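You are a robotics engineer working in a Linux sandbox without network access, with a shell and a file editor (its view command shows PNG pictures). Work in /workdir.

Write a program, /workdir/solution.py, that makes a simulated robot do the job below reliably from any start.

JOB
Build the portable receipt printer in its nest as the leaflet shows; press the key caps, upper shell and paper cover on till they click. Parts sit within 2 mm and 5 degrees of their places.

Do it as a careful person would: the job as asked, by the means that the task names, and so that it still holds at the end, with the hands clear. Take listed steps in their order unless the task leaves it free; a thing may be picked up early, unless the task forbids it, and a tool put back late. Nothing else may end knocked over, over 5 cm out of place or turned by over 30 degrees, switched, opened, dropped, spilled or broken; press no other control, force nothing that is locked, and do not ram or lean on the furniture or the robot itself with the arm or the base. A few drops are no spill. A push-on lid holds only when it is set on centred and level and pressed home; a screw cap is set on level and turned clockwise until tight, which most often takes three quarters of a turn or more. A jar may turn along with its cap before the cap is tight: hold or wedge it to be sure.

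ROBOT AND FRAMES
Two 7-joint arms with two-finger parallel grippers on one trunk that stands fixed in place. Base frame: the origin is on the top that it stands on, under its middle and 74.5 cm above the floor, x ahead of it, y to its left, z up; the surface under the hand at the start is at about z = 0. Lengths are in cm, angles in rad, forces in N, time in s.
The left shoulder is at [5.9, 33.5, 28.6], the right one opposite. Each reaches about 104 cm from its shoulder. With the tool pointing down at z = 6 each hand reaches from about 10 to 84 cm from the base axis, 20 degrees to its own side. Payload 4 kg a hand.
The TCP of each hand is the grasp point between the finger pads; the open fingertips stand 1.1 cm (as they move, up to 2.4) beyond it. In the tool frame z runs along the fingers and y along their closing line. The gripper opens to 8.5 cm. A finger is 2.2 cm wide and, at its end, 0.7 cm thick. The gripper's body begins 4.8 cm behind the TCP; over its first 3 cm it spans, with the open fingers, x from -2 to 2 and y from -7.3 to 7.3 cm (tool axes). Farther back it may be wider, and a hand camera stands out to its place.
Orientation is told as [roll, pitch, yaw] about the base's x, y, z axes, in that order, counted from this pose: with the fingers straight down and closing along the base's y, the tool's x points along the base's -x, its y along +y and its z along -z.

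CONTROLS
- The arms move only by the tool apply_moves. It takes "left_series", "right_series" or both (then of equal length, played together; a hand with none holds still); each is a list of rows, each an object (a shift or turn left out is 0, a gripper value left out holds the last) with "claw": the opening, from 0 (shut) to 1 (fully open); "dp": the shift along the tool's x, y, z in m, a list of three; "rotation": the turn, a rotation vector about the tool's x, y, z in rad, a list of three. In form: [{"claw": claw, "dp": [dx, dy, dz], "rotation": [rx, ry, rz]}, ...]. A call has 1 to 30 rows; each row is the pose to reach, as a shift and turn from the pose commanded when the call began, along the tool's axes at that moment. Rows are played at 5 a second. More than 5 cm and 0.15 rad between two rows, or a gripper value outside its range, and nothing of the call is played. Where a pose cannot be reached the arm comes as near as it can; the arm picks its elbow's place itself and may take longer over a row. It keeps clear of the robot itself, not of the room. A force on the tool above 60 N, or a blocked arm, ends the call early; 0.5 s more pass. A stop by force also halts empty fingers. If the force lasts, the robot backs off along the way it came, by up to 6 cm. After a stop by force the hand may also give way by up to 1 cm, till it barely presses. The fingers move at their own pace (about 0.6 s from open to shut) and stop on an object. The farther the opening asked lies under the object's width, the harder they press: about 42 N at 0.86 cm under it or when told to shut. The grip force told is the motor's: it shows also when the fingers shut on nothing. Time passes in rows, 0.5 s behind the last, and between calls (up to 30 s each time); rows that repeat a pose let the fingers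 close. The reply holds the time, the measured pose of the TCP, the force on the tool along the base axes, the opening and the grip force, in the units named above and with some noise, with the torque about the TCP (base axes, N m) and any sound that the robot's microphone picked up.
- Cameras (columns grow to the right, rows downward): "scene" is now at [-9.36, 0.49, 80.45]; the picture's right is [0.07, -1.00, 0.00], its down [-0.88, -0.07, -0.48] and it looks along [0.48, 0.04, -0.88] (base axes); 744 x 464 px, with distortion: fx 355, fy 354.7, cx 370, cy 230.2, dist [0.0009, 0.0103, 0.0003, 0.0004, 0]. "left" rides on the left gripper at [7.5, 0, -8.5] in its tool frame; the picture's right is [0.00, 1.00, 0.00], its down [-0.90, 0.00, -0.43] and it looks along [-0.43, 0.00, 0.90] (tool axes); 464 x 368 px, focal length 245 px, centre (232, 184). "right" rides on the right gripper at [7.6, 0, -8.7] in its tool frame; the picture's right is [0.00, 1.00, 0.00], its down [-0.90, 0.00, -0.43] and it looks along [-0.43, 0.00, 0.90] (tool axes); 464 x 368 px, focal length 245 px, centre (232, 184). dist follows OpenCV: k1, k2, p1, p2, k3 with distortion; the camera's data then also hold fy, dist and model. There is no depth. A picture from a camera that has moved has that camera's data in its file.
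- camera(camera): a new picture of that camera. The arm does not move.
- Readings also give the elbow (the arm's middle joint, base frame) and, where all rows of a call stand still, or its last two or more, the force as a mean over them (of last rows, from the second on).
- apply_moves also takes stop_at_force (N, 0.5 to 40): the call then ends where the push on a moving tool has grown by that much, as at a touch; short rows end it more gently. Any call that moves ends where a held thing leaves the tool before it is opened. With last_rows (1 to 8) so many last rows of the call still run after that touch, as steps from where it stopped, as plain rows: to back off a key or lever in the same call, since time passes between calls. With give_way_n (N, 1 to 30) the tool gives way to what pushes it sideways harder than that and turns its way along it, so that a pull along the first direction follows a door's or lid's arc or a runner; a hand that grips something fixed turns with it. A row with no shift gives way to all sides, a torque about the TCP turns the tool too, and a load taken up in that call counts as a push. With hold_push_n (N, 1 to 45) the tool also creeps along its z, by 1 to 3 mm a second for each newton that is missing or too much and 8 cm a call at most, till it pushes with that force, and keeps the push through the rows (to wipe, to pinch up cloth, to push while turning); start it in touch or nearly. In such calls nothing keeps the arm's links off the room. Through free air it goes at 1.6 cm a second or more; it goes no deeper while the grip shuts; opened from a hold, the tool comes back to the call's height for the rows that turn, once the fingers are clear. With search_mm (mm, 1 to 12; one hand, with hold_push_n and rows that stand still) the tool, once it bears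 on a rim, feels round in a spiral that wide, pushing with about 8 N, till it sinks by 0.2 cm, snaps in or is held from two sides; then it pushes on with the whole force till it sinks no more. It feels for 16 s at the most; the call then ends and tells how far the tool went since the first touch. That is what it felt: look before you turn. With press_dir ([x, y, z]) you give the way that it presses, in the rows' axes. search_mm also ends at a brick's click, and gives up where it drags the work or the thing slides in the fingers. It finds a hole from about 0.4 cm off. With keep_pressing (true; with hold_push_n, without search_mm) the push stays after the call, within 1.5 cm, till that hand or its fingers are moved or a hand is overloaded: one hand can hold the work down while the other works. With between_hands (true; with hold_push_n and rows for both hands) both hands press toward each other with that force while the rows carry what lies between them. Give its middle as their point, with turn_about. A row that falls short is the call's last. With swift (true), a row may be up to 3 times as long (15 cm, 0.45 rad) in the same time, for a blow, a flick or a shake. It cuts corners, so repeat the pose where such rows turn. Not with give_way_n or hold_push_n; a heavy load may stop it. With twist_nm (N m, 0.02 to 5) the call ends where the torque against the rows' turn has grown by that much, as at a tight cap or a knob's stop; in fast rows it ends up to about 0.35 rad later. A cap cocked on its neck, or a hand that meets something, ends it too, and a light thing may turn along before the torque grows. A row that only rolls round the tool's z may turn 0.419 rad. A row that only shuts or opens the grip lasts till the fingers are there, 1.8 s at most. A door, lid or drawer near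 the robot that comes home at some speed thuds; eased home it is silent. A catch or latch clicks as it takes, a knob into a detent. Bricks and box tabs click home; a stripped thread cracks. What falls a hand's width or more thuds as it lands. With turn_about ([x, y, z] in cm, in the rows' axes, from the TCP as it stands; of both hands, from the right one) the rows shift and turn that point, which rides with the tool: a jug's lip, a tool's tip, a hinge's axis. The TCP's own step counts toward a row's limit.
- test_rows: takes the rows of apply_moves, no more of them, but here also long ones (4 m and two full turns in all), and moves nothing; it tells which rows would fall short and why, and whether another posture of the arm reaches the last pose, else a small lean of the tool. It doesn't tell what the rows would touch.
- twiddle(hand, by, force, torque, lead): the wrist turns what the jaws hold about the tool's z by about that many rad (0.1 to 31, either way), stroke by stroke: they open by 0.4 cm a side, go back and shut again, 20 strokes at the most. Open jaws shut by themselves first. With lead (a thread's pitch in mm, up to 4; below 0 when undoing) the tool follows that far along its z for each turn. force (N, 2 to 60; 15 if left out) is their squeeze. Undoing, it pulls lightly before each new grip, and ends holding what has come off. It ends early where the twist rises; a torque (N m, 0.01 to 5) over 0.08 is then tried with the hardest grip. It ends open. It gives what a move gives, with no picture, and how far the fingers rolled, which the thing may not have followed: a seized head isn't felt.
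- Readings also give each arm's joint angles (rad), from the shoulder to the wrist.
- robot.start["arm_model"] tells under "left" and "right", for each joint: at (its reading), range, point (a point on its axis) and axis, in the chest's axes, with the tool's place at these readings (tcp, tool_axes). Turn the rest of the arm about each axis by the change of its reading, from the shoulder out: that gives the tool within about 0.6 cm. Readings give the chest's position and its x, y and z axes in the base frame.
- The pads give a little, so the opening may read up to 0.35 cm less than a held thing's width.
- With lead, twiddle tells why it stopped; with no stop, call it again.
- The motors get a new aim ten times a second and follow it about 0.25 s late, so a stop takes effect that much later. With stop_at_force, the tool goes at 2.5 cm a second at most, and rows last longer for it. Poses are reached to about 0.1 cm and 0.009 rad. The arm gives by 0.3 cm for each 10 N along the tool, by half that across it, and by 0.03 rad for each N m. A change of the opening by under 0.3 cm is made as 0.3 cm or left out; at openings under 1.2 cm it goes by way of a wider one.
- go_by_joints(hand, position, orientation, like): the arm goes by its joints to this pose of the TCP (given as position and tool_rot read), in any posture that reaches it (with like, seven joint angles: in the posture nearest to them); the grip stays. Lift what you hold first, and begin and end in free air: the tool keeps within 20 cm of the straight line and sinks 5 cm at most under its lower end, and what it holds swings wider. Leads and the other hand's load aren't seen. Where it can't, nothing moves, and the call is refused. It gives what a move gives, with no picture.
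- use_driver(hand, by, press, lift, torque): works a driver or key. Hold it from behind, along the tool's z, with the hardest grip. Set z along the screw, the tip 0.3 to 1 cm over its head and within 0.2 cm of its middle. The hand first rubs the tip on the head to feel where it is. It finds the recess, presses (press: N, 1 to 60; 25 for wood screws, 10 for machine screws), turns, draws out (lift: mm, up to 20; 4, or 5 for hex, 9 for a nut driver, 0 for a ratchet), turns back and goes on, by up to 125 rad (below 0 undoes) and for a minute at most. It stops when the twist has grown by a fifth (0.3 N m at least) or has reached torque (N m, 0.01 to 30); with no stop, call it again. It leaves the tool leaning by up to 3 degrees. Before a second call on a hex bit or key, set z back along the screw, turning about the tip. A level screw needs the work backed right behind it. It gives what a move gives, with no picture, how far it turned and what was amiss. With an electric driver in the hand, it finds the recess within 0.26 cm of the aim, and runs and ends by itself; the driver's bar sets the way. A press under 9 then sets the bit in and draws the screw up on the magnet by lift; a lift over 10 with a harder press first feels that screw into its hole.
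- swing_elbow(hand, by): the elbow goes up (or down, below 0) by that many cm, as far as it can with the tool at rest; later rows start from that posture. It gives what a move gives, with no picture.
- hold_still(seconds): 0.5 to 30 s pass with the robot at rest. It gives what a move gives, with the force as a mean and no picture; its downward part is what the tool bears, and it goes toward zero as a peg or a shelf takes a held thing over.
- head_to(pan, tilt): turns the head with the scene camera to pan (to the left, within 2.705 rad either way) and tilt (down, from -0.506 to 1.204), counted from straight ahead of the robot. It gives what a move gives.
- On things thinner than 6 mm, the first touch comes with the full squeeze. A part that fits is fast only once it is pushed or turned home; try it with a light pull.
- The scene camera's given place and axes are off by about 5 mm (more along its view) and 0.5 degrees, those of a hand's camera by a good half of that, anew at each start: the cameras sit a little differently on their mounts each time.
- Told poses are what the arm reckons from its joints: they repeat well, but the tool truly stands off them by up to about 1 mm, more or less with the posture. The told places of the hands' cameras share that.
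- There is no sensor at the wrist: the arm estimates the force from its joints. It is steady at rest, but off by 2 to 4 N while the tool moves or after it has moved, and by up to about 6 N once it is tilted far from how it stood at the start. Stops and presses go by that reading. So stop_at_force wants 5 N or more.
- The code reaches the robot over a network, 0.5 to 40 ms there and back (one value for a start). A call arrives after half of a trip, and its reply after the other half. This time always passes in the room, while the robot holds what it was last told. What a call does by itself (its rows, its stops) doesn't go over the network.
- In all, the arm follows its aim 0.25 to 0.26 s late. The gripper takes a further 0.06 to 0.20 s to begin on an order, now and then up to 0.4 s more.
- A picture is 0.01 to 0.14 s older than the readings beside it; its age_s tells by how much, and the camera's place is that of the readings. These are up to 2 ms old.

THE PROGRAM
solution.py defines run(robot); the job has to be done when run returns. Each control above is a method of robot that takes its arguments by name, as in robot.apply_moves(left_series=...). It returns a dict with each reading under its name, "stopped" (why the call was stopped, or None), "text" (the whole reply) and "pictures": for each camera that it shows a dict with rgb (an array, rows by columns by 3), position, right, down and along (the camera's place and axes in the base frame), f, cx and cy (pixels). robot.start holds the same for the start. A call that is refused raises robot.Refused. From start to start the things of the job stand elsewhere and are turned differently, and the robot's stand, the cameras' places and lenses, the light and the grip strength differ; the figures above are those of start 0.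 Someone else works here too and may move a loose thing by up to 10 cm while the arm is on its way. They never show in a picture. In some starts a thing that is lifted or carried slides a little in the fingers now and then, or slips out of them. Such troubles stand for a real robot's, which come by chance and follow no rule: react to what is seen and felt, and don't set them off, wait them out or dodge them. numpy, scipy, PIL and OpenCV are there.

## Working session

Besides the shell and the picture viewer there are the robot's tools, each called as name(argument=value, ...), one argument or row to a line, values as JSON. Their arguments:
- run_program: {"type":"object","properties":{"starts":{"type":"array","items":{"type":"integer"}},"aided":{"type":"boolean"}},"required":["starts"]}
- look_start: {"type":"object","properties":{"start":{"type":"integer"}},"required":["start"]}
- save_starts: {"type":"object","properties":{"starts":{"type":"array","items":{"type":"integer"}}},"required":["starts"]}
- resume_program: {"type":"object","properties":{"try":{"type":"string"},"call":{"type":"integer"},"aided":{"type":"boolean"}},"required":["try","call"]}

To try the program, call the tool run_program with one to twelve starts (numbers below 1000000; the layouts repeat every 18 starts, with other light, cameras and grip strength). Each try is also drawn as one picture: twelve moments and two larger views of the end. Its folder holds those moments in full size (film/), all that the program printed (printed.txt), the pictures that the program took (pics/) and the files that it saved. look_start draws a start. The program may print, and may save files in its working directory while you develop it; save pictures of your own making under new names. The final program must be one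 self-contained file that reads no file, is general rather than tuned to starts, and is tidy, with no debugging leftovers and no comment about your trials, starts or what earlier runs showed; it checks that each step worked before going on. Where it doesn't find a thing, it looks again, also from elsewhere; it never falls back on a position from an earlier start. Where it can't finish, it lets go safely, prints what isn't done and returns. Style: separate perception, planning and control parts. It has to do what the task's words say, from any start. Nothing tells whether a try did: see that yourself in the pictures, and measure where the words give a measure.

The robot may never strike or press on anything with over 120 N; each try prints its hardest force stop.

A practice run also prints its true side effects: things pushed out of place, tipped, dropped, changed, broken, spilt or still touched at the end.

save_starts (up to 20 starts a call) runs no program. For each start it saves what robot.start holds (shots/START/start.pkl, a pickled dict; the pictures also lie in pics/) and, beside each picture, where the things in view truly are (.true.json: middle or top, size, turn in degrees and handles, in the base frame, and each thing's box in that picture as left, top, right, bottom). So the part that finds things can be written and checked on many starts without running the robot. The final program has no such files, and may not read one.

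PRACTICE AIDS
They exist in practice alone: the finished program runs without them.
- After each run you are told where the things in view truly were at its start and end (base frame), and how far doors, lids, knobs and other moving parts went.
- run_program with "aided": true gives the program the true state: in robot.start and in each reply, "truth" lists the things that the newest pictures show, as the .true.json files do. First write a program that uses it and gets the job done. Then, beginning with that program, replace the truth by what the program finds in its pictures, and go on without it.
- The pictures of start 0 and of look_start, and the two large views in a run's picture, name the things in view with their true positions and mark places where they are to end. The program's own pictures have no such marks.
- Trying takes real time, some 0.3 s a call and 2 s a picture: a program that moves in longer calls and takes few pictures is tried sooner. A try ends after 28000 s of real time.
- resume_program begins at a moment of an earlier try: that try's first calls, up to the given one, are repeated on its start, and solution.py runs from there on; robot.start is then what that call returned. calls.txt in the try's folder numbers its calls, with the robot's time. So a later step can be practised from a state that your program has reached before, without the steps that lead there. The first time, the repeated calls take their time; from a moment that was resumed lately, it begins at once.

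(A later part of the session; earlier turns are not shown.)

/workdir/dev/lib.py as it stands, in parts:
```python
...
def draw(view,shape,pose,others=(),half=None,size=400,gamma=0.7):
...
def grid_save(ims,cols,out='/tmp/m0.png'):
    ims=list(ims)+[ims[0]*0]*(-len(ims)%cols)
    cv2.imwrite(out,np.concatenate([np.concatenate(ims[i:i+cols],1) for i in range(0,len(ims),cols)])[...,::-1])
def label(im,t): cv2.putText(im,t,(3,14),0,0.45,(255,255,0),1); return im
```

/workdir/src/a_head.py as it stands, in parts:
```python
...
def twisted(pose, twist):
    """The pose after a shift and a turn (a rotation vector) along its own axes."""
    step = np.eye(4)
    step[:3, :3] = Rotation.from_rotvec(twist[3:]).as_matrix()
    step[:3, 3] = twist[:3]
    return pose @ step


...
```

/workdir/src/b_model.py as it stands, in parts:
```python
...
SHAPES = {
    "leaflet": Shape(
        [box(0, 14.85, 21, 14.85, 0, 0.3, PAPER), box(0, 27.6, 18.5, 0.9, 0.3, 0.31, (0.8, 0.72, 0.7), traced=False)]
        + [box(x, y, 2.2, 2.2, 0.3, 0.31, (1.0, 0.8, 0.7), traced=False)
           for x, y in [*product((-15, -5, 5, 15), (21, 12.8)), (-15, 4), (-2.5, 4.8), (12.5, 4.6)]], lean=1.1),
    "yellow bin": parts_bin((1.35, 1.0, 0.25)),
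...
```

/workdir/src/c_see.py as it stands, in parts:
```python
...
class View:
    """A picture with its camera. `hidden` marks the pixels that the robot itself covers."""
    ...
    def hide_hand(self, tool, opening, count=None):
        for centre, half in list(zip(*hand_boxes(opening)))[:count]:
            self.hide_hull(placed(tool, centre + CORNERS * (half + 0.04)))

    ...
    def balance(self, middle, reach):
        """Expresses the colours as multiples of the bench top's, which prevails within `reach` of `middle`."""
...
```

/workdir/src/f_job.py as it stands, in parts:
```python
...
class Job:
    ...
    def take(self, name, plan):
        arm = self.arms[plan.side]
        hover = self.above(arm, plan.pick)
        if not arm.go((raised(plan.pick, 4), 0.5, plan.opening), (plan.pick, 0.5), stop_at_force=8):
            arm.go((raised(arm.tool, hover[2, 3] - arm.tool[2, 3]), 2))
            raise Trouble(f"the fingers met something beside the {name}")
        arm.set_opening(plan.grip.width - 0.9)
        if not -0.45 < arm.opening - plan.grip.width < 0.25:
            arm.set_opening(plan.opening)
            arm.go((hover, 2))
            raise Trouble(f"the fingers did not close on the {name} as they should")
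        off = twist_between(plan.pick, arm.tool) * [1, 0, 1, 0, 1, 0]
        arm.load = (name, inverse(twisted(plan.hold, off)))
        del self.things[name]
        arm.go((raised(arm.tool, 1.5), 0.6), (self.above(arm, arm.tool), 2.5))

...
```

```bash
cd /workdir; ls -la --time-style=full-iso runs/012_start1[25]/{state_0.pkl,views.pkl} | cut -c30-; sed 's/stop_at_force/saf/' runs/012_start12/log.txt | grep -v "err \[" | cut -c1-230 | awk '/==== red cap/,/==== green cap/' ; sed 's/stop_at_force/saf/' runs/012_start12/log.txt | grep -v "err \[" | cut -c1-230 | awk '/==== upper shell/,/==== roll/';  grep "fit " runs/012_start12/log.txt; tail -32 runs/012_start15/log.txt | head -16 | cut -c1-200
```

```text
4953 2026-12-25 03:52:01.773105801 +0000 runs/012_start12/state_0.pkl
0584 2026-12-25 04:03:12.271560617 +0000 runs/012_start12/views.pkl
4953 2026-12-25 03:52:00.688849336 +0000 runs/012_start15/state_0.pkl
6275 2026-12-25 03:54:41.891583538 +0000 runs/012_start15/views.pkl
==== red cap at call 76
approach red cap
  [78] 115.5 l n5  [42.99, -10.22, 8.95] yaw 3.10 F [0.0, 1.9, 0.7] o 8.52 j3 0.1 j7 -0.8  left joints allow a turn about the tool's z of: [4.538, -2.793]
  [79] picture left #18
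      fit red cap q0.89 n17 [ 0.   -0.01 -0.  ] [ 0. -0. -0.] vs truth [ 0.   -0.01  0.02] -0.0
take red cap left cost 1.8 grip [0.   0.   0.55 0.   1.3 ] open 3.1 final True
  [80] 119.7 l n14 {'saf': 8} [43.13, -10.19, 2.92] yaw 3.10 F [-0.5, 2.7, 2.3] o 3.08 j3 0.1 j7 -0.7  left joints allow a turn about the tool's z of: [4.538, -2.967]
  [81] 121.0 l n2  [43.15, -10.26, 3.01] yaw 3.10 F [-0.4, 2.1, 0.6] o 1.28 j3 0.1 j7 -0.7  left joints allow a turn about the tool's z of: [4.538, -2.967]
  [82] 122.8 l n6  [43.15, -10.18, 9.56] yaw 3.10 F [-1.3, 1.3, -1.0] o 1.28 j3 0.1 j7 -0.7  left joints allow a turn about the tool's z of: [4.538, -2.793]
insert red cap left cost 1.8 grip [0.   0.   0.55 0.   1.3 ] open 3.1 final True
  [84] 126.0 l n13  [28.18, -1.31, 9.69] yaw 1.58 F [-0.1, 0.6, -0.3] o 1.28 j3 -0.3 j7 0.3  left joints allow a turn about the tool's z of: [3.491, -4.712]
  [85] picture left #19
      fit red cap q0.50 n6 [ 0.02 -0.11  0.  ] [ 0.2  0.  -0. ] vs truth [-0.03  0.14 -0.19] -89.7
      fit board q0.75 n63 [0.05 0.02 0.  ] [ 0.  -0.   0.2] vs truth [-0.06 -0.06  0.15] 0.6
  [86] 127.8 l n5  [28.26, -1.27, 7.72] yaw 1.58 F [0.7, 1.8, -0.2] o 1.28 j3 -0.3 j7 0.3  left joints allow a turn about the tool's z of: [3.491, -4.712]
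  [87] 130.0 l n8 {'saf': 6} [28.31, -1.32, 6.54] yaw 1.58 F [0.8, 2.2, 3.3] o 1.28 j3 -0.3 j7 0.3  left joints allow a turn about the tool's z of: [3.491, -4.712]
  [88] 131.7 l n6 {'hold_push_n': 12} [28.29, -1.29, 6.42] yaw 1.58 F [-1.1, 6.2, 12.5] o 1.28 j3 -0.3 j7 0.3  left joints allow a turn about the tool's z of: [3.491, -4.712] | heard: snap
  [89] 133.5 l n6 {'hold_push_n': 22} [28.3, -1.31, 6.41] yaw 1.58 F [-2.4, 8.3, 21.2] o 1.28 j3 -0.3 j7 0.3  left joints allow a turn about the tool's z of: [3.491, -4.712]
  [90] 135.2 l n6 {'hold_push_n': 34} [28.29, -1.33, 6.3] yaw 1.58 F [-4.4, 10.6, 33.7] o 1.28 j3 -0.3 j7 0.3  left joints allow a turn about the tool's z of: [3.491, -4.712]
let_go left 
  [91] 138.4 l n5  [28.29, -1.35, 7.78] yaw 1.58 F [-1.2, 0.5, -0.8] o 8.48 j3 -0.3 j7 0.3  left joints allow a turn about the tool's z of: [3.491, -4.712]
  [92] picture left #20
      fit red cap q0.65 n18 [0.06 0.13 0.  ] [-0. -0.  0.] vs truth [-0.09 -0.1   0.23] -89.4
==== green cap at call 92
==== upper shell at call 134
approach upper shell
park right 
  [136] 204.6 r n6  [29.09, -48.81, 17.96] yaw -1.60 F [1.5, 0.8, 0.7] o 8.52 j3 -0.1 j7 2.1  right joints allow a turn about the tool's z of: [5.236, -1.047]
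  [138] 206.1 l n5  [33.61, -14.64, 9.0] yaw 3.14 F [-0.9, 1.8, -0.7] o 8.52 j3 -0.0 j7 -1.1  left joints allow a turn about the tool's z of: [4.887, -2.618]
  [139] picture left #29
      fit upper shell q0.41 n79 [ 0.09 -0.19  0.01] [-0. -0. -0.] vs truth [-0.19 -0.09 -0.02] -0.0
take upper shell left cost 1.5 grip [0.   3.5  1.92 0.   6.44] open 8.2 final True
  [140] 209.0 l n11 {'saf': 8} [33.41, -14.68, 3.74] yaw -3.14 F [-0.3, 0.5, 0.6] o 8.24 j3 -0.0 j7 -1.1  left joints allow a turn about the tool's z of: [4.887, -2.793]
  [141] 210.1 l n2  [33.41, -14.68, 3.75] yaw -3.14 F [1.0, 2.3, 1.0] o 6.48 j3 -0.0 j7 -1.1  left joints allow a turn about the tool's z of: [4.887, -2.793]
  [142] 211.8 l n6  [33.43, -14.63, 10.3] yaw -3.14 F [1.2, 2.5, 0.3] o 6.48 j3 -0.0 j7 -1.1  left joints allow a turn about the tool's z of: [4.887, -2.618]
insert upper shell left cost 1.5 grip [0.   3.5  1.92 0.   6.44] open 8.2 final True
  [144] 213.4 l n5  [31.97, 0.86, 10.44] yaw 3.14 F [-0.2, 2.5, -0.1] o 6.48 j3 -0.0 j7 -0.9  left joints allow a turn about the tool's z of: [5.061, -3.316]
  [145] picture left #30
      fit upper shell q0.66 n27 [-0.06  0.    0.15] [-2.3  0.   0. ] vs truth [-0.1   0.04  0.15] -0.2
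      fit lower shell q0.86 n27 [-0.04  0.14  0.  ] [0.  0.  0.2] vs truth [ 0.27 -0.06 -0.14] 0.3
  [146] 215.1 l n5  [35.59, 1.02, 8.46] yaw -3.13 F [0.1, 3.1, 0.1] o 6.48 j3 -0.0 j7 -0.9  left joints allow a turn about the tool's z of: [4.887, -3.316]
  [147] 218.2 l n14 {'saf': 6} [35.58, 0.92, 6.77] yaw -3.14 F [-0.5, 1.4, 1.4] o 6.48 j3 -0.0 j7 -0.9 stopped in row 13 (left hand): FORCE left joints allow a turn about the tool's z of: [4.887, -3.316]
  [148] 219.9 l n6 {'hold_push_n': 12} [35.61, 0.9, 6.52] yaw -3.14 F [-0.6, 5.0, 12.6] o 6.48 j3 -0.0 j7 -0.8  left joints allow a turn about the tool's z of: [4.887, -3.316]
  [149] 221.7 l n6 {'hold_push_n': 22} [35.61, 0.9, 6.51] yaw -3.14 F [-2.3, 6.8, 21.0] o 6.48 j3 -0.0 j7 -0.8  left joints allow a turn about the tool's z of: [4.887, -3.316]
  [150] 223.4 l n6 {'hold_push_n': 34} [35.61, 0.89, 6.5] yaw -3.14 F [-4.8, 9.5, 33.7] o 6.48 j3 -0.0 j7 -0.9  left joints allow a turn about the tool's z of: [4.887, -3.316]
let_go left 
  [151] 226.2 l n5  [35.53, 0.92, 8.01] yaw -3.14 F [-0.8, 1.0, -0.6] o 8.48 j3 -0.0 j7 -0.9  left joints allow a turn about the tool's z of: [4.887, -3.316]
  [152] picture left #31
      fit upper shell q0.36 n56 [-0.23 -0.04 -0.  ] [ 0.   0.  -0.8] vs truth [-0.17  0.28 -0.22] -0.5
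==== roll at call 152
      fit nest q0.75 n81 [-0.01 -0.16 -0.1 ] [-0.1 -0.3 -0.7] 
      fit nest q0.82 n88 [-0.13  0.23 -0.13] [ 0.1 -0.2 -0.8] 
      fit nest q0.75 n78 [-0.18  0.14 -0.04] [ 0.2  0.4 -0.8] 
      fit lower shell q0.77 n119 [-0.03 -0.06  0.02] [-0.1  0.   0.4] vs truth [-0.03 -0.05 -0.23] 0.4
      fit lower shell q0.74 n85 [-0.05  0.01  0.02] [-0.2  0.   0.4] vs truth [-0.04 -0.   -0.19] 1.0
      fit nest q0.78 n44 [-0.05 -0.07  0.01] [-0.   0.   0.1] 
      fit lower shell q0.72 n117 [-0.02  0.02  0.08] [-0.2  0.1  0.1] vs truth [-0.03  0.04 -0.16] 0.6
      fit jack q0.88 n14 [-0.    0.05  0.  ] [-0. -0.  0.] vs truth [-0.05  0.02 -0.03] 0.0
      fit jack q0.70 n8 [0.06 0.02 0.  ] [-0.  0.  0.] vs truth [-0.12 -0.02 -0.01] 0.2
      fit lower shell q0.78 n112 [-0.    0.07  0.05] [-0.   0.  -0.1] vs truth [ 0.02  0.03 -0.19] 0.4
      fit jack q0.67 n13 [-0.03 -0.    0.  ] [-0.  -0.   0.1] vs truth [-0.   -0.01  0.07] -0.5
      fit battery q0.66 n27 [-0.08 -0.02 -0.  ] [-0.   0.   0.1] vs truth [ 0.04 -0.07 -0.05] 0.1
      fit battery q0.80 n18 [ 0.1   0.03 -0.01] [0.  1.6 0.2] vs truth [ 0.02  0.1  -0.02] -0.3
      fit lower shell q0.72 n104 [0.07 0.03 0.02] [ 0.  -0.  -0.1] vs truth [ 0.05 -0.04 -0.17] 0.3
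      fit battery q0.83 n27 [-0.03 -0.05 -0.02] [ 0.  -0.   0.2] vs truth [-0.01 -0.09  0.05] 0.5
      fit printer module q0.66 n39 [-0.01 -0.09  0.  ] [ 0.  -0.   0.4] vs truth [-0.01 -0.02 -0.01] 0.4
      fit printer module q0.74 n37 [-0.05  0.07  0.  ] [0.7 0.  0. ] vs truth [-0.02 -0.05 -0.08] 0.1
      fit lower shell q0.86 n27 [-0.03 -0.01  0.  ] [0.  0.  0.1] vs truth [ 0.04 -0.01 -0.17] 0.4
      fit printer module q0.70 n38 [-0.02  0.01  0.04] [ 0.1 -0.  -0.3] vs truth [ 0.01 -0.    0.04] 0.1
      fit board q0.60 n122 [ 0.06 -0.08  0.02] [-0.1  0.   0.6] vs truth [-0.03 -0.09 -0.03] 0.6
      fit board q0.59 n109 [ 0.06 -0.09  0.01] [-1.8 -0.1 -0.3] vs truth [-0.08 -0.05 -0.08] 0.0
      fit lower shell q0.82 n69 [-0.02 -0.02  0.02] [-0.  0.  0.] vs truth [ 0.01  0.01 -0.15] 0.4
      fit board q0.73 n118 [0.01 0.11 0.07] [-0.1 -0.   0.2] vs truth [ 0.02 -0.01  0.22] 0.7
      fit red cap q0.89 n17 [ 0.   -0.01 -0.  ] [ 0. -0. -0.] vs truth [ 0.   -0.01  0.02] -0.0
      fit red cap q0.50 n6 [ 0.02 -0.11  0.  ] [ 0.2  0.  -0. ] vs truth [-0.03  0.14 -0.19] -89.7
      fit board q0.75 n63 [0.05 0.02 0.  ] [ 0.  -0.   0.2] vs truth [-0.06 -0.06  0.15] 0.6
      fit red cap q0.65 n18 [0.06 0.13 0.  ] [-0. -0.  0.] vs truth [-0.09 -0.1   0.23] -89.4
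      fit green cap q0.84 n17 [-0.04 -0.01  0.  ] [ 0. -0. -0.] vs truth [ 0.04 -0.02  0.03] -0.0
      fit green cap q0.56 n7 [ 0.02 -0.13  0.  ] [-0. -0.  0.] vs truth [-0.07 -0.14 -0.17] 112.9
      fit board q0.73 n57 [-0.04  0.06 -0.  ] [ 0.  -0.  -0.2] vs truth [-0.    0.08  0.15] 0.4
      fit green cap q0.86 n12 [ 0.05  0.08 -0.01] [-0.1  0.   0. ] vs truth [0.06 0.13 0.21] 112.9
      fit display q0.73 n20 [ 0.07 -0.05  0.  ] [-0.   0.   0.4] vs truth [ 0.07 -0.05  0.01] 0.4
      fit display q0.64 n20 [-0.02 -0.03  0.  ] [-0.   0.   0.3] vs truth [-0.01 -0.03  0.01] 0.3
      fit display q0.77 n20 [-0.08 -0.04  0.  ] [-0.  0.  0.] vs truth [-0.09  0.03  0.01] 0.0
      fit display q0.57 n12 [-0.  -0.1  0. ] [-0.6  0.   0. ] vs truth [-0.12 -0.01 -0.01] -0.4
      fit board q0.67 n50 [0.09 0.03 0.01] [-0.  -0.  -0.3] vs truth [ 0.03 -0.    0.15] 0.1
      fit display q0.61 n16 [0.04 0.02 0.02] [-0.1 -0.   0. ] vs truth [ 0.05 -0.04  0.09] 0.2
      fit upper shell q0.41 n79 [ 0.09 -0.19  0.01] [-0. -0. -0.] vs truth [-0.19 -0.09 -0.02] -0.0
      fit upper shell q0.66 n27 [-0.06  0.    0.15] [-2.3  0.   0. ] vs truth [-0.1   0.04  0.15] -0.2
      fit lower shell q0.86 n27 [-0.04  0.14  0.  ] [0.  0.  0.2] vs truth [ 0.27 -0.06 -0.14] 0.3
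      fit upper shell q0.36 n56 [-0.23 -0.04 -0.  ] [ 0.   0.  -0.8] vs truth [-0.17  0.28 -0.22] -0.5
      fit roll q0.75 n22 [0.02 0.15 0.  ] [-0.  -0.   0.1] vs truth [-0.13 -0.08  0.  ] 0.1
      fit roll q0.67 n4 [ 0.01 -0.19  0.01] [-0.1  0.   0. ] vs truth [ 0.07 -0.04  0.05] -0.1
      fit upper shell q0.38 n56 [-0.17  0.25  0.  ] [-0.  -0.  -0.4] vs truth [ 0.12  0.22 -0.22] -0.1
      fit roll q0.00 n0 [0. 0. 0.] [-0.  0. -0.] vs truth [-0.01 -0.03  0.11] 0.3
      fit nest q0.80 n47 [-0.61 -0.56 -0.56] [-0.3  0.1 -4.4] 
      fit nest q0.89 n44 [-0.48  0.15 -0.51] [-0.2  0.  -4.6] 
      fit nest q0.26 n33 [-0.29  0.23  0.16] [-0.1  0.  -4.4] 
      fit cover q0.84 n17 [0.27 0.31 0.01] [0.  0.  0.9] vs truth [0.28 0.31 0.01] 0.9
      fit cover q0.78 n7 [-0.   -0.11  0.  ] [-0.1  0.1  0.3] vs truth [-0.13  0.18  0.03] 1.2
      fit upper shell q0.43 n49 [-0.17  0.36  0.  ] [-0.   0.   0.2] vs truth [-0.11  0.59 -0.21] 0.1
      fit cover q0.58 n17 [ 0.09  0.22 -0.01] [0.  0.  1.9] vs truth [-0.01  1.59 -0.9 ] 2.0
  [54] picture right #12
      fit battery q0.52 n27 [ 0.1   0.01 -0.  ] [-0.  -0.   0.5] vs truth [-0.08  0.06 -0.05] 0.5
take battery right cost 2.9 grip [0.   0.   1.15 1.57 3.7 ] open 5.5 final True
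  [55] 78.1 r n13 {'stop_at_force': 8} [34.86, 16.17, 3.41] yaw -0.74 F [0.0, 1.3, -0.2] o 5.47 j3 -0.1 j7 1.3  right joints allow a turn about the tool's z of: [5.061, -2.269]
        err [ 0.04 -0.09  0.  ] [ 0.12  0.22 -0.02]
  [56] 79.2 r n2  [34.86, 16.17, 3.4] yaw -0.74 F [0.2, 1.3, 0.0] o 2.8 j3 -0.1 j7 1.3  right joints allow a turn about the tool's z of: [5.061, -2.269]
        err [ 0.    0.   -0.01] [-0.  0.  0.]
  [57] 80.5 r n2  [34.85, 16.16, 3.5] yaw -0.74 F [0.6, 0.8, -0.4] o 5.47 j3 -0.1 j7 1.3  right joints allow a turn about the tool's z of: [5.061, -2.269]
        err [-0.01 -0.01  0.1 ] [-0.  0.  0.]
  [58] 81.6 r n3  [34.77, 16.27, 8.94] yaw -0.74 F [1.2, 0.9, -1.5] o 5.47 j3 -0.2 j7 1.3  right joints allow a turn about the tool's z of: [5.061, -2.269]
        err [-0.05  0.01 -0.05] [-0.23 -0.23 -0.02]
   TROUBLE in take the fingers did not close on the battery as they should
Traceback (most recent call last):
  File "solution.py", line 1319, in run
    try: JOB.run()
         ~~~~~~~^^
```

```bash
cd /workdir; cat > dev/data.py <<'E'
exec(open('/workdir/dev/lib.py').read())
def load(run): return pickle.load(open(glob.glob('/workdir/runs/%s*/views.pkl'%run)[0],'rb'))
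def view_of(r):
    if r['mount'] is None or np.shape(r['mount'])==(6,):
        V=View(r['pic']); V.camera=twisted(V.camera,r['mount'] if r['mount'] is not None else np.zeros(6))
    else: V=View(r['pic'],r['tool']@r['mount'])
    V.hide_hand(r['tool'],r['opening'],8); V.balance(r['tool'][:3,3],20); return V
E
cat > dev/zoom.py <<'E'
exec(open('/workdir/dev/data.py').read())
v=load(sys.argv[1]); ims=[]
for a in sys.argv[2:]:
    i,k=(a.split(':')+['0'])[:2]; r=v[int(i)]; V=view_of(r); n,g,p,q,o,_=r['fits'][int(k)]
    ims.append(label(draw(V,SHAPES[n],p,[(SHAPES[x],y) for x,y in o],half=max(2.2,np.linalg.norm(SHAPES[n].half)*1.25),size=520),a+' '+n))
grid_save(ims,3)
E
python3 dev/zoom.py 012_start12 29 30 30:1 31 32 33:1
```

```text
(no output)
```

View /tmp/m0.png

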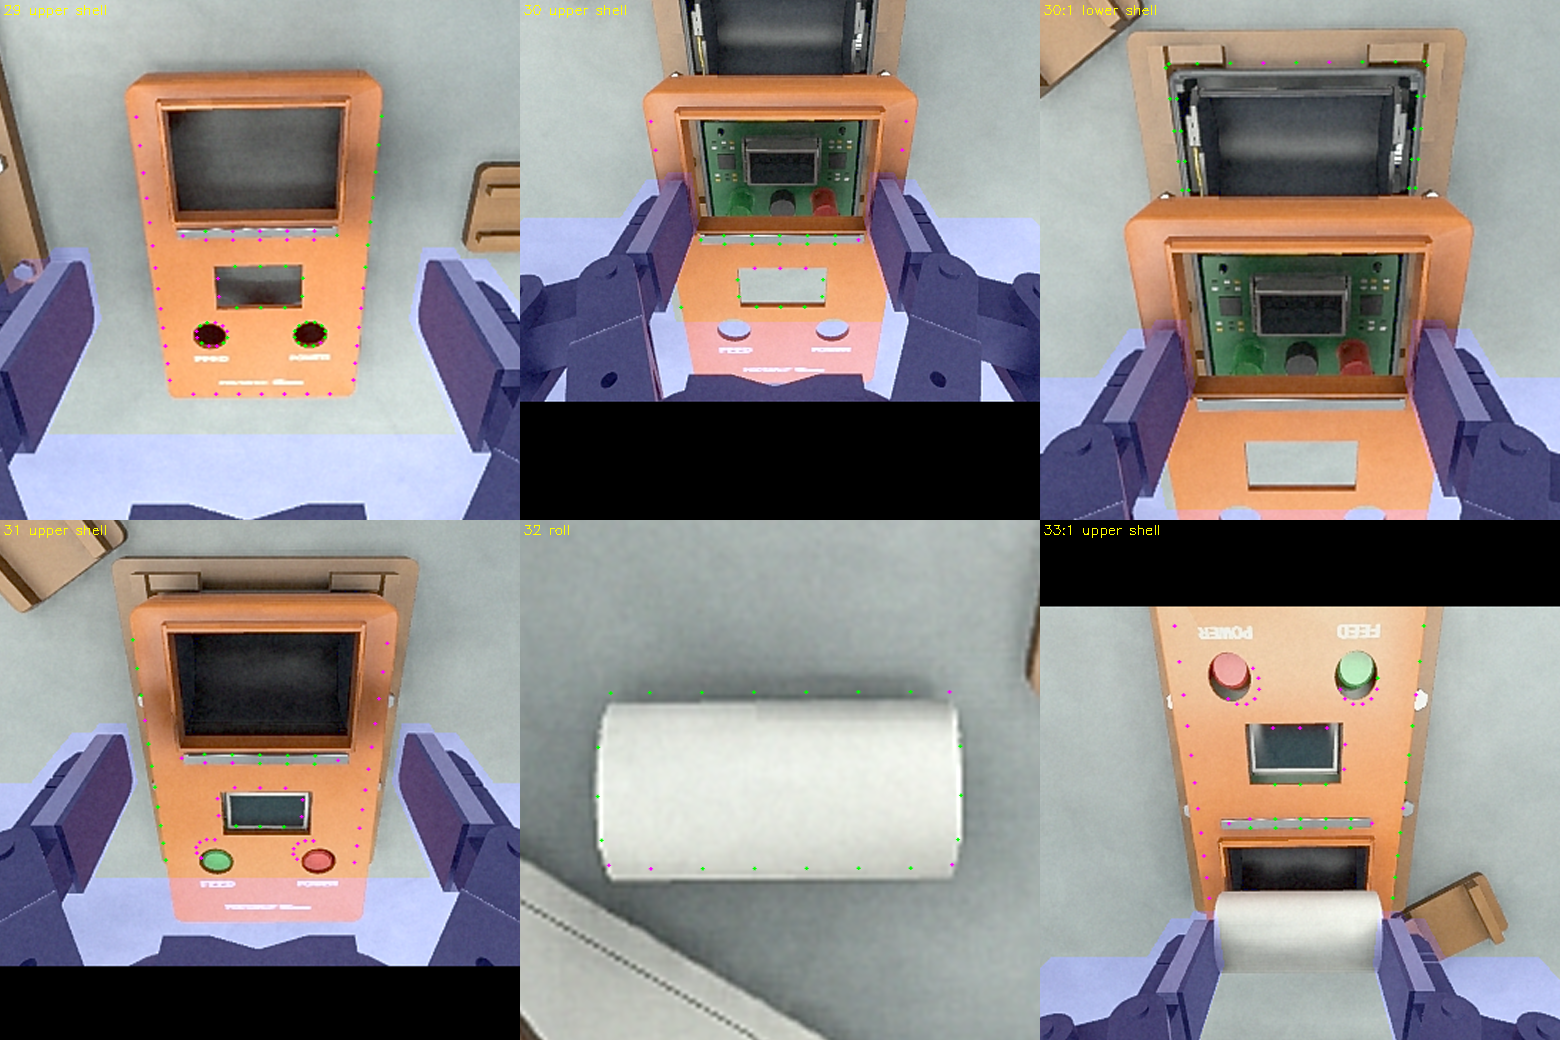

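```bash
cd /workdir && wc -l src/*.py dev/*.py && cat src/a_head.py src/b_model.py
```

```text
   71 src/a_head.py
  182 src/b_model.py
  381 src/c_see.py
  290 src/d_plan.py
   76 src/e_control.py
  223 src/f_job.py
  104 dev/ba.py
   34 dev/base.py
    1 dev/cfg.py
    7 dev/data.py
   29 dev/kin0.py
   25 dev/lib.py
   62 dev/mot0.py
    5 dev/names.py
    3 dev/pics.py
   17 dev/rect.py
   16 dev/sheet.py
  100 dev/tail.py
   44 dev/tomo.py
    6 dev/zoom.py
 1676 total
"""Builds the portable receipt printer in its nest, in the order of the leaflet.

Lengths are in cm, angles in rad, forces in N. A pose is a 4 x 4 matrix in the base frame.
The file has five parts: models of the things, perception, planning, control, and the job.
"""
from collections import namedtuple
from itertools import islice, product

import cv2
import numpy as np
from scipy.spatial.transform import Rotation

PI = np.pi
SIDES = ("left", "right")
FINGERS_DOWN = np.diag([-1.0, 1.0, -1.0, 1.0])
CORNERS = np.array(list(product((-1, 1), repeat=3)), float)


class Trouble(Exception):
    """A step did not work."""


def pose_at(x=0.0, y=0.0, z=0.0, yaw=0.0, pitch=0.0, roll=0.0):
    pose = np.eye(4)
    pose[:3, :3] = Rotation.from_euler("xyz", [roll, pitch, yaw]).as_matrix()
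    pose[:3, 3] = x, y, z
    return pose


def shifted(pose, shift):
    out = pose.copy()
    out[:3, 3] += shift
    return out


def raised(pose, height):
    return shifted(pose, [0.0, 0.0, height])


def twisted(pose, twist):
    """The pose after a shift and a turn (a rotation vector) along its own axes."""
    step = np.eye(4)
    step[:3, :3] = Rotation.from_rotvec(twist[3:]).as_matrix()
    step[:3, 3] = twist[:3]
    return pose @ step


def inverse(pose):
    return np.linalg.inv(pose)


def twist_between(a, b):
    step = inverse(a) @ b
    return np.r_[step[:3, 3], Rotation.from_matrix(step[:3, :3]).as_rotvec()]


def placed(pose, points):
    return np.asarray(points, float) @ pose[:3, :3].T + pose[:3, 3]


def heading(pose):
    return np.arctan2(pose[1, 0], pose[0, 0])


def wrapped(angle):
    return (angle + PI) % (2 * PI) - PI


def unit(v):
    return v / np.maximum(np.linalg.norm(v, axis=-1, keepdims=True), 1e-9)


# ======================================================================== models of the things

# Colours are given as multiples of the bench top's colour in the same picture.
BENCH = (1.0, 1.0, 1.0)
BROWN = (1.1, 0.68, 0.38)
YELLOW = (1.6, 1.25, 0.35)
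STEEL = (1.4, 1.3, 1.33)
WHITE = (1.6, 1.45, 1.42)
PAPER = (1.45, 1.3, 1.25)
GREY = (0.58, 0.53, 0.56)
BLACK = (0.3, 0.27, 0.3)
SHADE = (0.45, 0.38, 0.36)
ORANGE = (1.62, 0.72, 0.36)
BLUE = (0.4, 0.8, 1.3)
PCB = (0.4, 0.72, 0.42)
GREEN = (0.35, 0.88, 0.42)
RED = (1.4, 0.38, 0.38)
GLASS = (0.33, 0.38, 0.42)
SMOKE = (0.64, 0.61, 0.64)

# A solid is a box, or a cylinder along one of its axes. Its edges are traced in pictures if `traced`.
Solid = namedtuple("Solid", "centre half colour axis fillet traced")
# A grip: its place on the part, the fingertips' height, the closing line's direction, the width held.
# Only with a `fitting` grip is there room for the fingers where the part goes.
Grip = namedtuple("Grip", "x y tip direction width fitting")
# Where a part goes: on which host, at which pose there, how far above that it first meets its guides,
# for a part that clicks, where on it to press, and how far it slides in by itself where the fingers can't follow.
Seat = namedtuple("Seat", "host pose lead press slide", defaults=(None, 0.0))


def box(x, y, hx, hy, z0, z1, colour, fillet=0.0, traced=True, axis=-1):
    return Solid((x, y, (z0 + z1) / 2), (hx, hy, (z1 - z0) / 2), colour, axis, fillet, traced)


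def post(x, y, r, z0, z1, colour, traced=True):
    return box(x, y, r, r, z0, z1, colour, traced=traced, axis=2)


def mirrored(solids, axes=(0,)):
    for axis in axes:
        flip = np.where(np.arange(3) == axis, -1, 1)
        solids = solids + [s._replace(centre=tuple(flip * s.centre)) for s in solids]
    return solids


def tray(x, y, hx, hy, wall, z0, z1, colour, traced=True):
    return ([box(x + s * (hx - wall / 2), y, wall / 2, hy, z0, z1, colour, traced=traced) for s in (-1, 1)]
            + [box(x, y + s * (hy - wall / 2), hx, wall / 2, z0, z1, colour, traced=traced) for s in (-1, 1)])


class Shape:
    """A thing made of solids, in a frame whose origin lies under its middle."""

    def __init__(self, solids, fold=1, grips=(), seat=None, rests=(0.0,), lean=0.0, clear=False):
        self.solids, self.grips, self.seat = solids, grips, seat
        self.fold = fold        # how many turns about z look alike; 0 for a round thing
        self.rests = rests      # the heights at which it may lie
        self.lean = lean        # how far it leans about its x axis as it stands
        self.clear = clear
        self.centres = np.array([s.centre for s in solids], float)
        self.halves = np.array([s.half for s in solids], float)
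        self.colours = np.array([s.colour for s in solids], float)
        self.round = np.array([[s.axis >= 0 and k != s.axis for k in range(3)] for s in solids])
        low, high = (self.centres - self.halves).min(0), (self.centres + self.halves).max(0)
        self.middle, self.half, self.top = (low + high) / 2, (high - low) / 2, high[2]
        self.radius = float(np.hypot(*self.half[:2]))
        self.turns = [pose_at(yaw=2 * PI * k / (fold or 16)) for k in range(fold or 16)]

    def lying(self, x, y, yaw, z=None):
        return pose_at(x, y, self.rests[0] if z is None else z, yaw, roll=self.lean)


def across(width, tip, direction, fitting=True, slides=(0.0,), x=0.0, y=0.0):
    """Grips across a part, set off sideways by each of the slides."""
    return [Grip(x - s * np.sin(direction), y + s * np.cos(direction), tip, direction, width, fitting) for s in slides]


def key_cap(colour, x):
    return Shape([post(0, 0, 0.64, 0, 1.25, colour)], fold=0, grips=across(1.3, 0.55, 0, slides=(0, 0.5, -0.5)),
                 seat=Seat("board", pose_at(x, -1.5, 0.6), 0.55, (0, 0, 1.25)))


def parts_bin(colour):
    return Shape([box(0, 0, 8.0, 5.75, 0, 0.4, tuple(0.7 * c for c in colour), traced=False)]
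                 + tray(0, 0, 8.5, 6.25, 0.6, 0, 7.5, colour), fold=2)


SHAPES = {
    "leaflet": Shape(
        [box(0, 14.85, 21, 14.85, 0, 0.3, PAPER), box(0, 27.6, 18.5, 0.9, 0.3, 0.31, (0.8, 0.72, 0.7), traced=False)]
        + [box(x, y, 2.2, 2.2, 0.3, 0.31, (1.0, 0.8, 0.7), traced=False)
           for x, y in [*product((-15, -5, 5, 15), (21, 12.8)), (-15, 4), (-2.5, 4.8), (12.5, 4.6)]], lean=1.1),
    "yellow bin": parts_bin((1.35, 1.0, 0.25)),
    "black bin": parts_bin((0.36, 0.34, 0.36)),
    "nest": Shape(
        [box(0, 0, 6.3, 8.9, 0, 0.8, BROWN, fillet=0.08), box(0, -8.29, 1.82, 0.41, 0.8, 0.81, YELLOW)]
        + mirrored([box(4.98, 6.7, 0.27, 1.6, 0.8, 1.7, BROWN, traced=False), box(3.6, 8.1, 1.0, 0.27, 0.8, 1.7, BROWN, traced=False),
                    box(4.6, 6.7, 0.12, 1.6, 0.8, 1.4, BROWN, traced=False), box(3.6, 7.7, 1.0, 0.12, 0.8, 1.4, BROWN, traced=False),
                    post(5.6, 2.5, 0.4, 0.8, 1.1, STEEL)], (0, 1))),
    "upper shell": Shape(
        [box(0, 0, 4.4, 7.5, 0, 1.8, ORANGE, fillet=0.3), box(0, -1.0, 1.77, 1.07, 1.8, 1.81, SHADE),
         box(0, 4.62, 3.0, 2.08, 1.8, 1.81, SHADE, traced=False), box(0, 1.66, 3.03, 0.2, 1.8, 2.0, STEEL)]
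        + mirrored([post(2.18, -3.57, 0.7, 1.8, 1.81, SHADE)]) + tray(0, 4.62, 3.22, 2.3, 0.22, 1.8, 2.55, ORANGE, traced=False),
        grips=across(6.44, 1.92, 0, y=3.5) + across(4.6, 2.08, PI / 2, y=4.62),
        seat=Seat("lower shell", pose_at(z=1.8), 1.7, (0, 0.75, 1.8))),
    "lower shell": Shape(
        [box(0, 0, 4.3, 7.4, 0, 0.24, GREY, traced=False)] + tray(0, 0, 4.4, 7.5, 0.24, 0, 1.8, GREY)
        + mirrored([post(3.0, -4.66, 0.3, 0.24, 2.3, GREY), post(3.0, 0.45, 0.3, 0.24, 2.3, GREY),
                    box(2.55, -4.28, 0.95, 0.08, 0.24, 1.0, GREY), box(2.55, -0.12, 0.95, 0.08, 0.24, 1.0, GREY),
                    box(3.58, -0.75, 0.08, 0.65, 0.24, 1.0, GREY), box(3.58, -3.65, 0.08, 0.65, 0.24, 1.0, GREY),
                    box(2.65, 1.12, 1.1, 0.1, 0.24, 1.9, GREY), box(3.92, 4.3, 0.24, 1.2, 0.24, 1.3, GREY, traced=False),
                    box(0.86, -6.0, 0.08, 1.26, 0.24, 0.7, GREY)])
        + [box(0, -4.8, 0.9, 0.08, 0.24, 0.7, GREY), box(0, -7.25, 0.4, 0.02, 0.42, 1.22, BENCH, axis=1, traced=False)],
        grips=(across(0.24, 1.12, 0, x=4.28, y=-2.1) + across(0.24, 1.12, 0, x=-4.28, y=-2.1)
               + across(0.24, 0.7, PI / 2, y=7.38)),
        seat=Seat("nest", pose_at(z=0.8), 1.0)),
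    "board": Shape(
        [box(0, 0, 3.8, 3.0, 0, 0.16, PCB), post(0, -1.6, 0.7, 0.16, 0.9, BLACK), post(2.2, -1.5, 0.7, 0.16, 0.17, RED)]
        + tray(0, 1.1, 1.97, 1.26, 0.2, 0.16, 0.66, PAPER)
        + mirrored([box(2.85, 0.86, 0.455, 0.455, 0.16, 0.28, BLACK), box(2.2, -1.5, 0.385, 0.385, 0.16, 0.54, STEEL),
                    post(2.2, -1.5, 0.16, 0.54, 1.1, SHADE, traced=False)]),
        rests=(1.4, 0.0),
        grips=across(7.6, -0.35, 0, slides=(0, 1.2, -1.2)) + across(3.94, 0.33, 0, y=1.1) + across(6.0, -0.35, PI / 2, False),
        seat=Seat("lower shell", pose_at(0, -2.1, 2.3), 0.55)),
    "battery": Shape(
        [box(0, 0, 3.35, 1.85, 0, 1.9, BLUE, fillet=0.3), box(0, 0, 2.1, 1.05, 1.9, 1.91, WHITE)], fold=2,
        grips=across(3.7, 1.15, PI / 2, slides=(0, 0.4, -0.4)) + across(6.7, 0.8, 0, False),
        seat=Seat("lower shell", pose_at(0, -2.2, 0.24), 0.85)),
    "roll": Shape(
        [box(0, 0, 2.85, 1.5, 0, 3.0, WHITE, axis=0)], fold=2,
        grips=across(5.7, 2.3, 0) + across(3.0, 1.0, PI / 2, False, slides=(0, 1.2, -1.2)),
        seat=Seat("upper shell", pose_at(0, 4.62, -1.2), 3.85, slide=1.55)),
    "printer module": Shape(
        [box(0, 0, 3.05, 2.6, 0, 0.5, BLACK, traced=False), box(0, -2.55, 3.05, 0.1, 0, 2.6, BLACK, traced=False),
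         box(0, 2.1, 3.05, 0.7, 0, 2.9, BLACK, traced=False), box(0, 2.55, 2.83, 0.24, 2.9, 3.16, STEEL),
         box(0, 2.55, 2.0, 0.24, 3.16, 3.17, YELLOW), box(0, 2.02, 2.62, 0.17, 2.9, 2.95, (0.9, 0.95, 0.9), traced=False)]
        + mirrored([box(3.19, 0.07, 0.11, 2.73, 0, 3.1, BLACK, traced=False), box(2.965, 2.01, 0.115, 0.685, 2.9, 3.16, STEEL),
                    box(3.4, 0, 0.15, 2.4, 0.8, 2.3, BLACK, traced=False)]),
        grips=across(7.1, 2.35, 0, slides=(0.6, 0)) + across(5.5, 1.8, PI / 2, False),
        seat=Seat("lower shell", pose_at(0, 4.15, 0.24, PI), 1.75)),
    "cradle": Shape([box(0, 0, 2.5, 2.0, 0, 0.6, BROWN)] + mirrored([box(0, 1.0, 2.0, 0.2, 0.6, 1.1, BROWN, traced=False)], (1,)),
                    fold=2),
    "cover": Shape(
        [box(0, 0, 3.5, 2.6, 0, 1.2, SMOKE, fillet=0.1)], fold=2, clear=True,
        grips=across(7.0, 0.4, 0) + across(5.2, 0.4, PI / 2, slides=(0, 1, -1)),
        seat=Seat("upper shell", pose_at(0, 4.62, 1.8), 0.85, (0, 0, 1.2))),
    "red cap": key_cap(RED, 2.2),
    "green cap": key_cap(GREEN, -2.2),
    "display": Shape(
        [box(0, 0, 1.68, 0.98, 0, 1.2, (1.3, 1.22, 1.2)), box(0, 0, 1.5, 0.81, 1.2, 1.21, GLASS)], fold=2,
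        grips=across(3.4, 0.6, 0) + across(2.0, 0.3, PI / 2, False, slides=(0, 0.8, -0.8)),
        seat=Seat("board", pose_at(0, 1.1, 0.16), 0.55)),
    "jack": Shape(
        [box(-0.15, 0, 0.95, 0.62, 0, 1.1, (0.42, 0.38, 0.42), fillet=0.08), box(-0.7, 0, 0.12, 0.66, 0, 1.13, STEEL),
         box(0.18, 0, 0.21, 0.11, 1.1, 1.14, STEEL), box(0.95, 0, 0.15, 0.4, 0.15, 0.95, STEEL, axis=0, traced=False)],
        grips=across(1.3, 0.55, PI / 2, x=-0.45) + across(2.2, 0.3, 0, False),
        seat=Seat("lower shell", pose_at(0, -6.05, 0.24, -PI / 2), 0.55)),
    "board rest": Shape([box(0, 0, 3.0, 2.2, 0, 1.4, BROWN)], fold=2),
}
WALL = Shape([box(0, 69.5, 300, 50, -75, 200, BENCH)])      # in a level frame at the leaflet's lower edge
STEPS = ("lower shell", "jack", "battery", "printer module", "board", "red cap", "green cap", "display",
         "upper shell", "roll", "cover")

FULL_OPENING = 8.5


def fingertip(opening):
    """How far the fingertips stand beyond the TCP."""
    return float(np.interp(opening, [0, 2.1, 4.3, 5.5, 6.8, 7.6, 8.5], [2.39, 2.4, 2.21, 2.01, 1.72, 1.46, 1.1]))


def hand_boxes(opening):
    """Centres and half sizes of boxes round the fingers (the first eight), gripper and cameras, in the tool frame."""
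    w, t = opening / 2, fingertip(opening)
    finger = [(-1.1, 1.1, w, w + 0.72, t - 3.8, t), (-1.1, 1.1, w + 0.7, w + 1.28, t - 3.8, t - 0.55),
              (-1.9, 1.9, w - 0.1, w + 3.1, t - 6.0, t - 3.6), (-2.0, 2.0, 0.0, 6.4 + 0.22 * w, -9.2, -4.8)]
    spans = finger + [(a, b, -d, -c, e, f) for a, b, c, d, e, f in finger]
    spans += [(-5.8, 3.8, -2.2, 2.2, -12.2, -8.2), (3.8, 10.5, -2.3, 2.3, -13.0, -8.0), (3.8, 8.8, -4.6, 4.6, -17.6, -13.2)]
    spans = np.array(spans).reshape(-1, 3, 2)
    return spans.mean(2), (spans[..., 1] - spans[..., 0]) / 2
```

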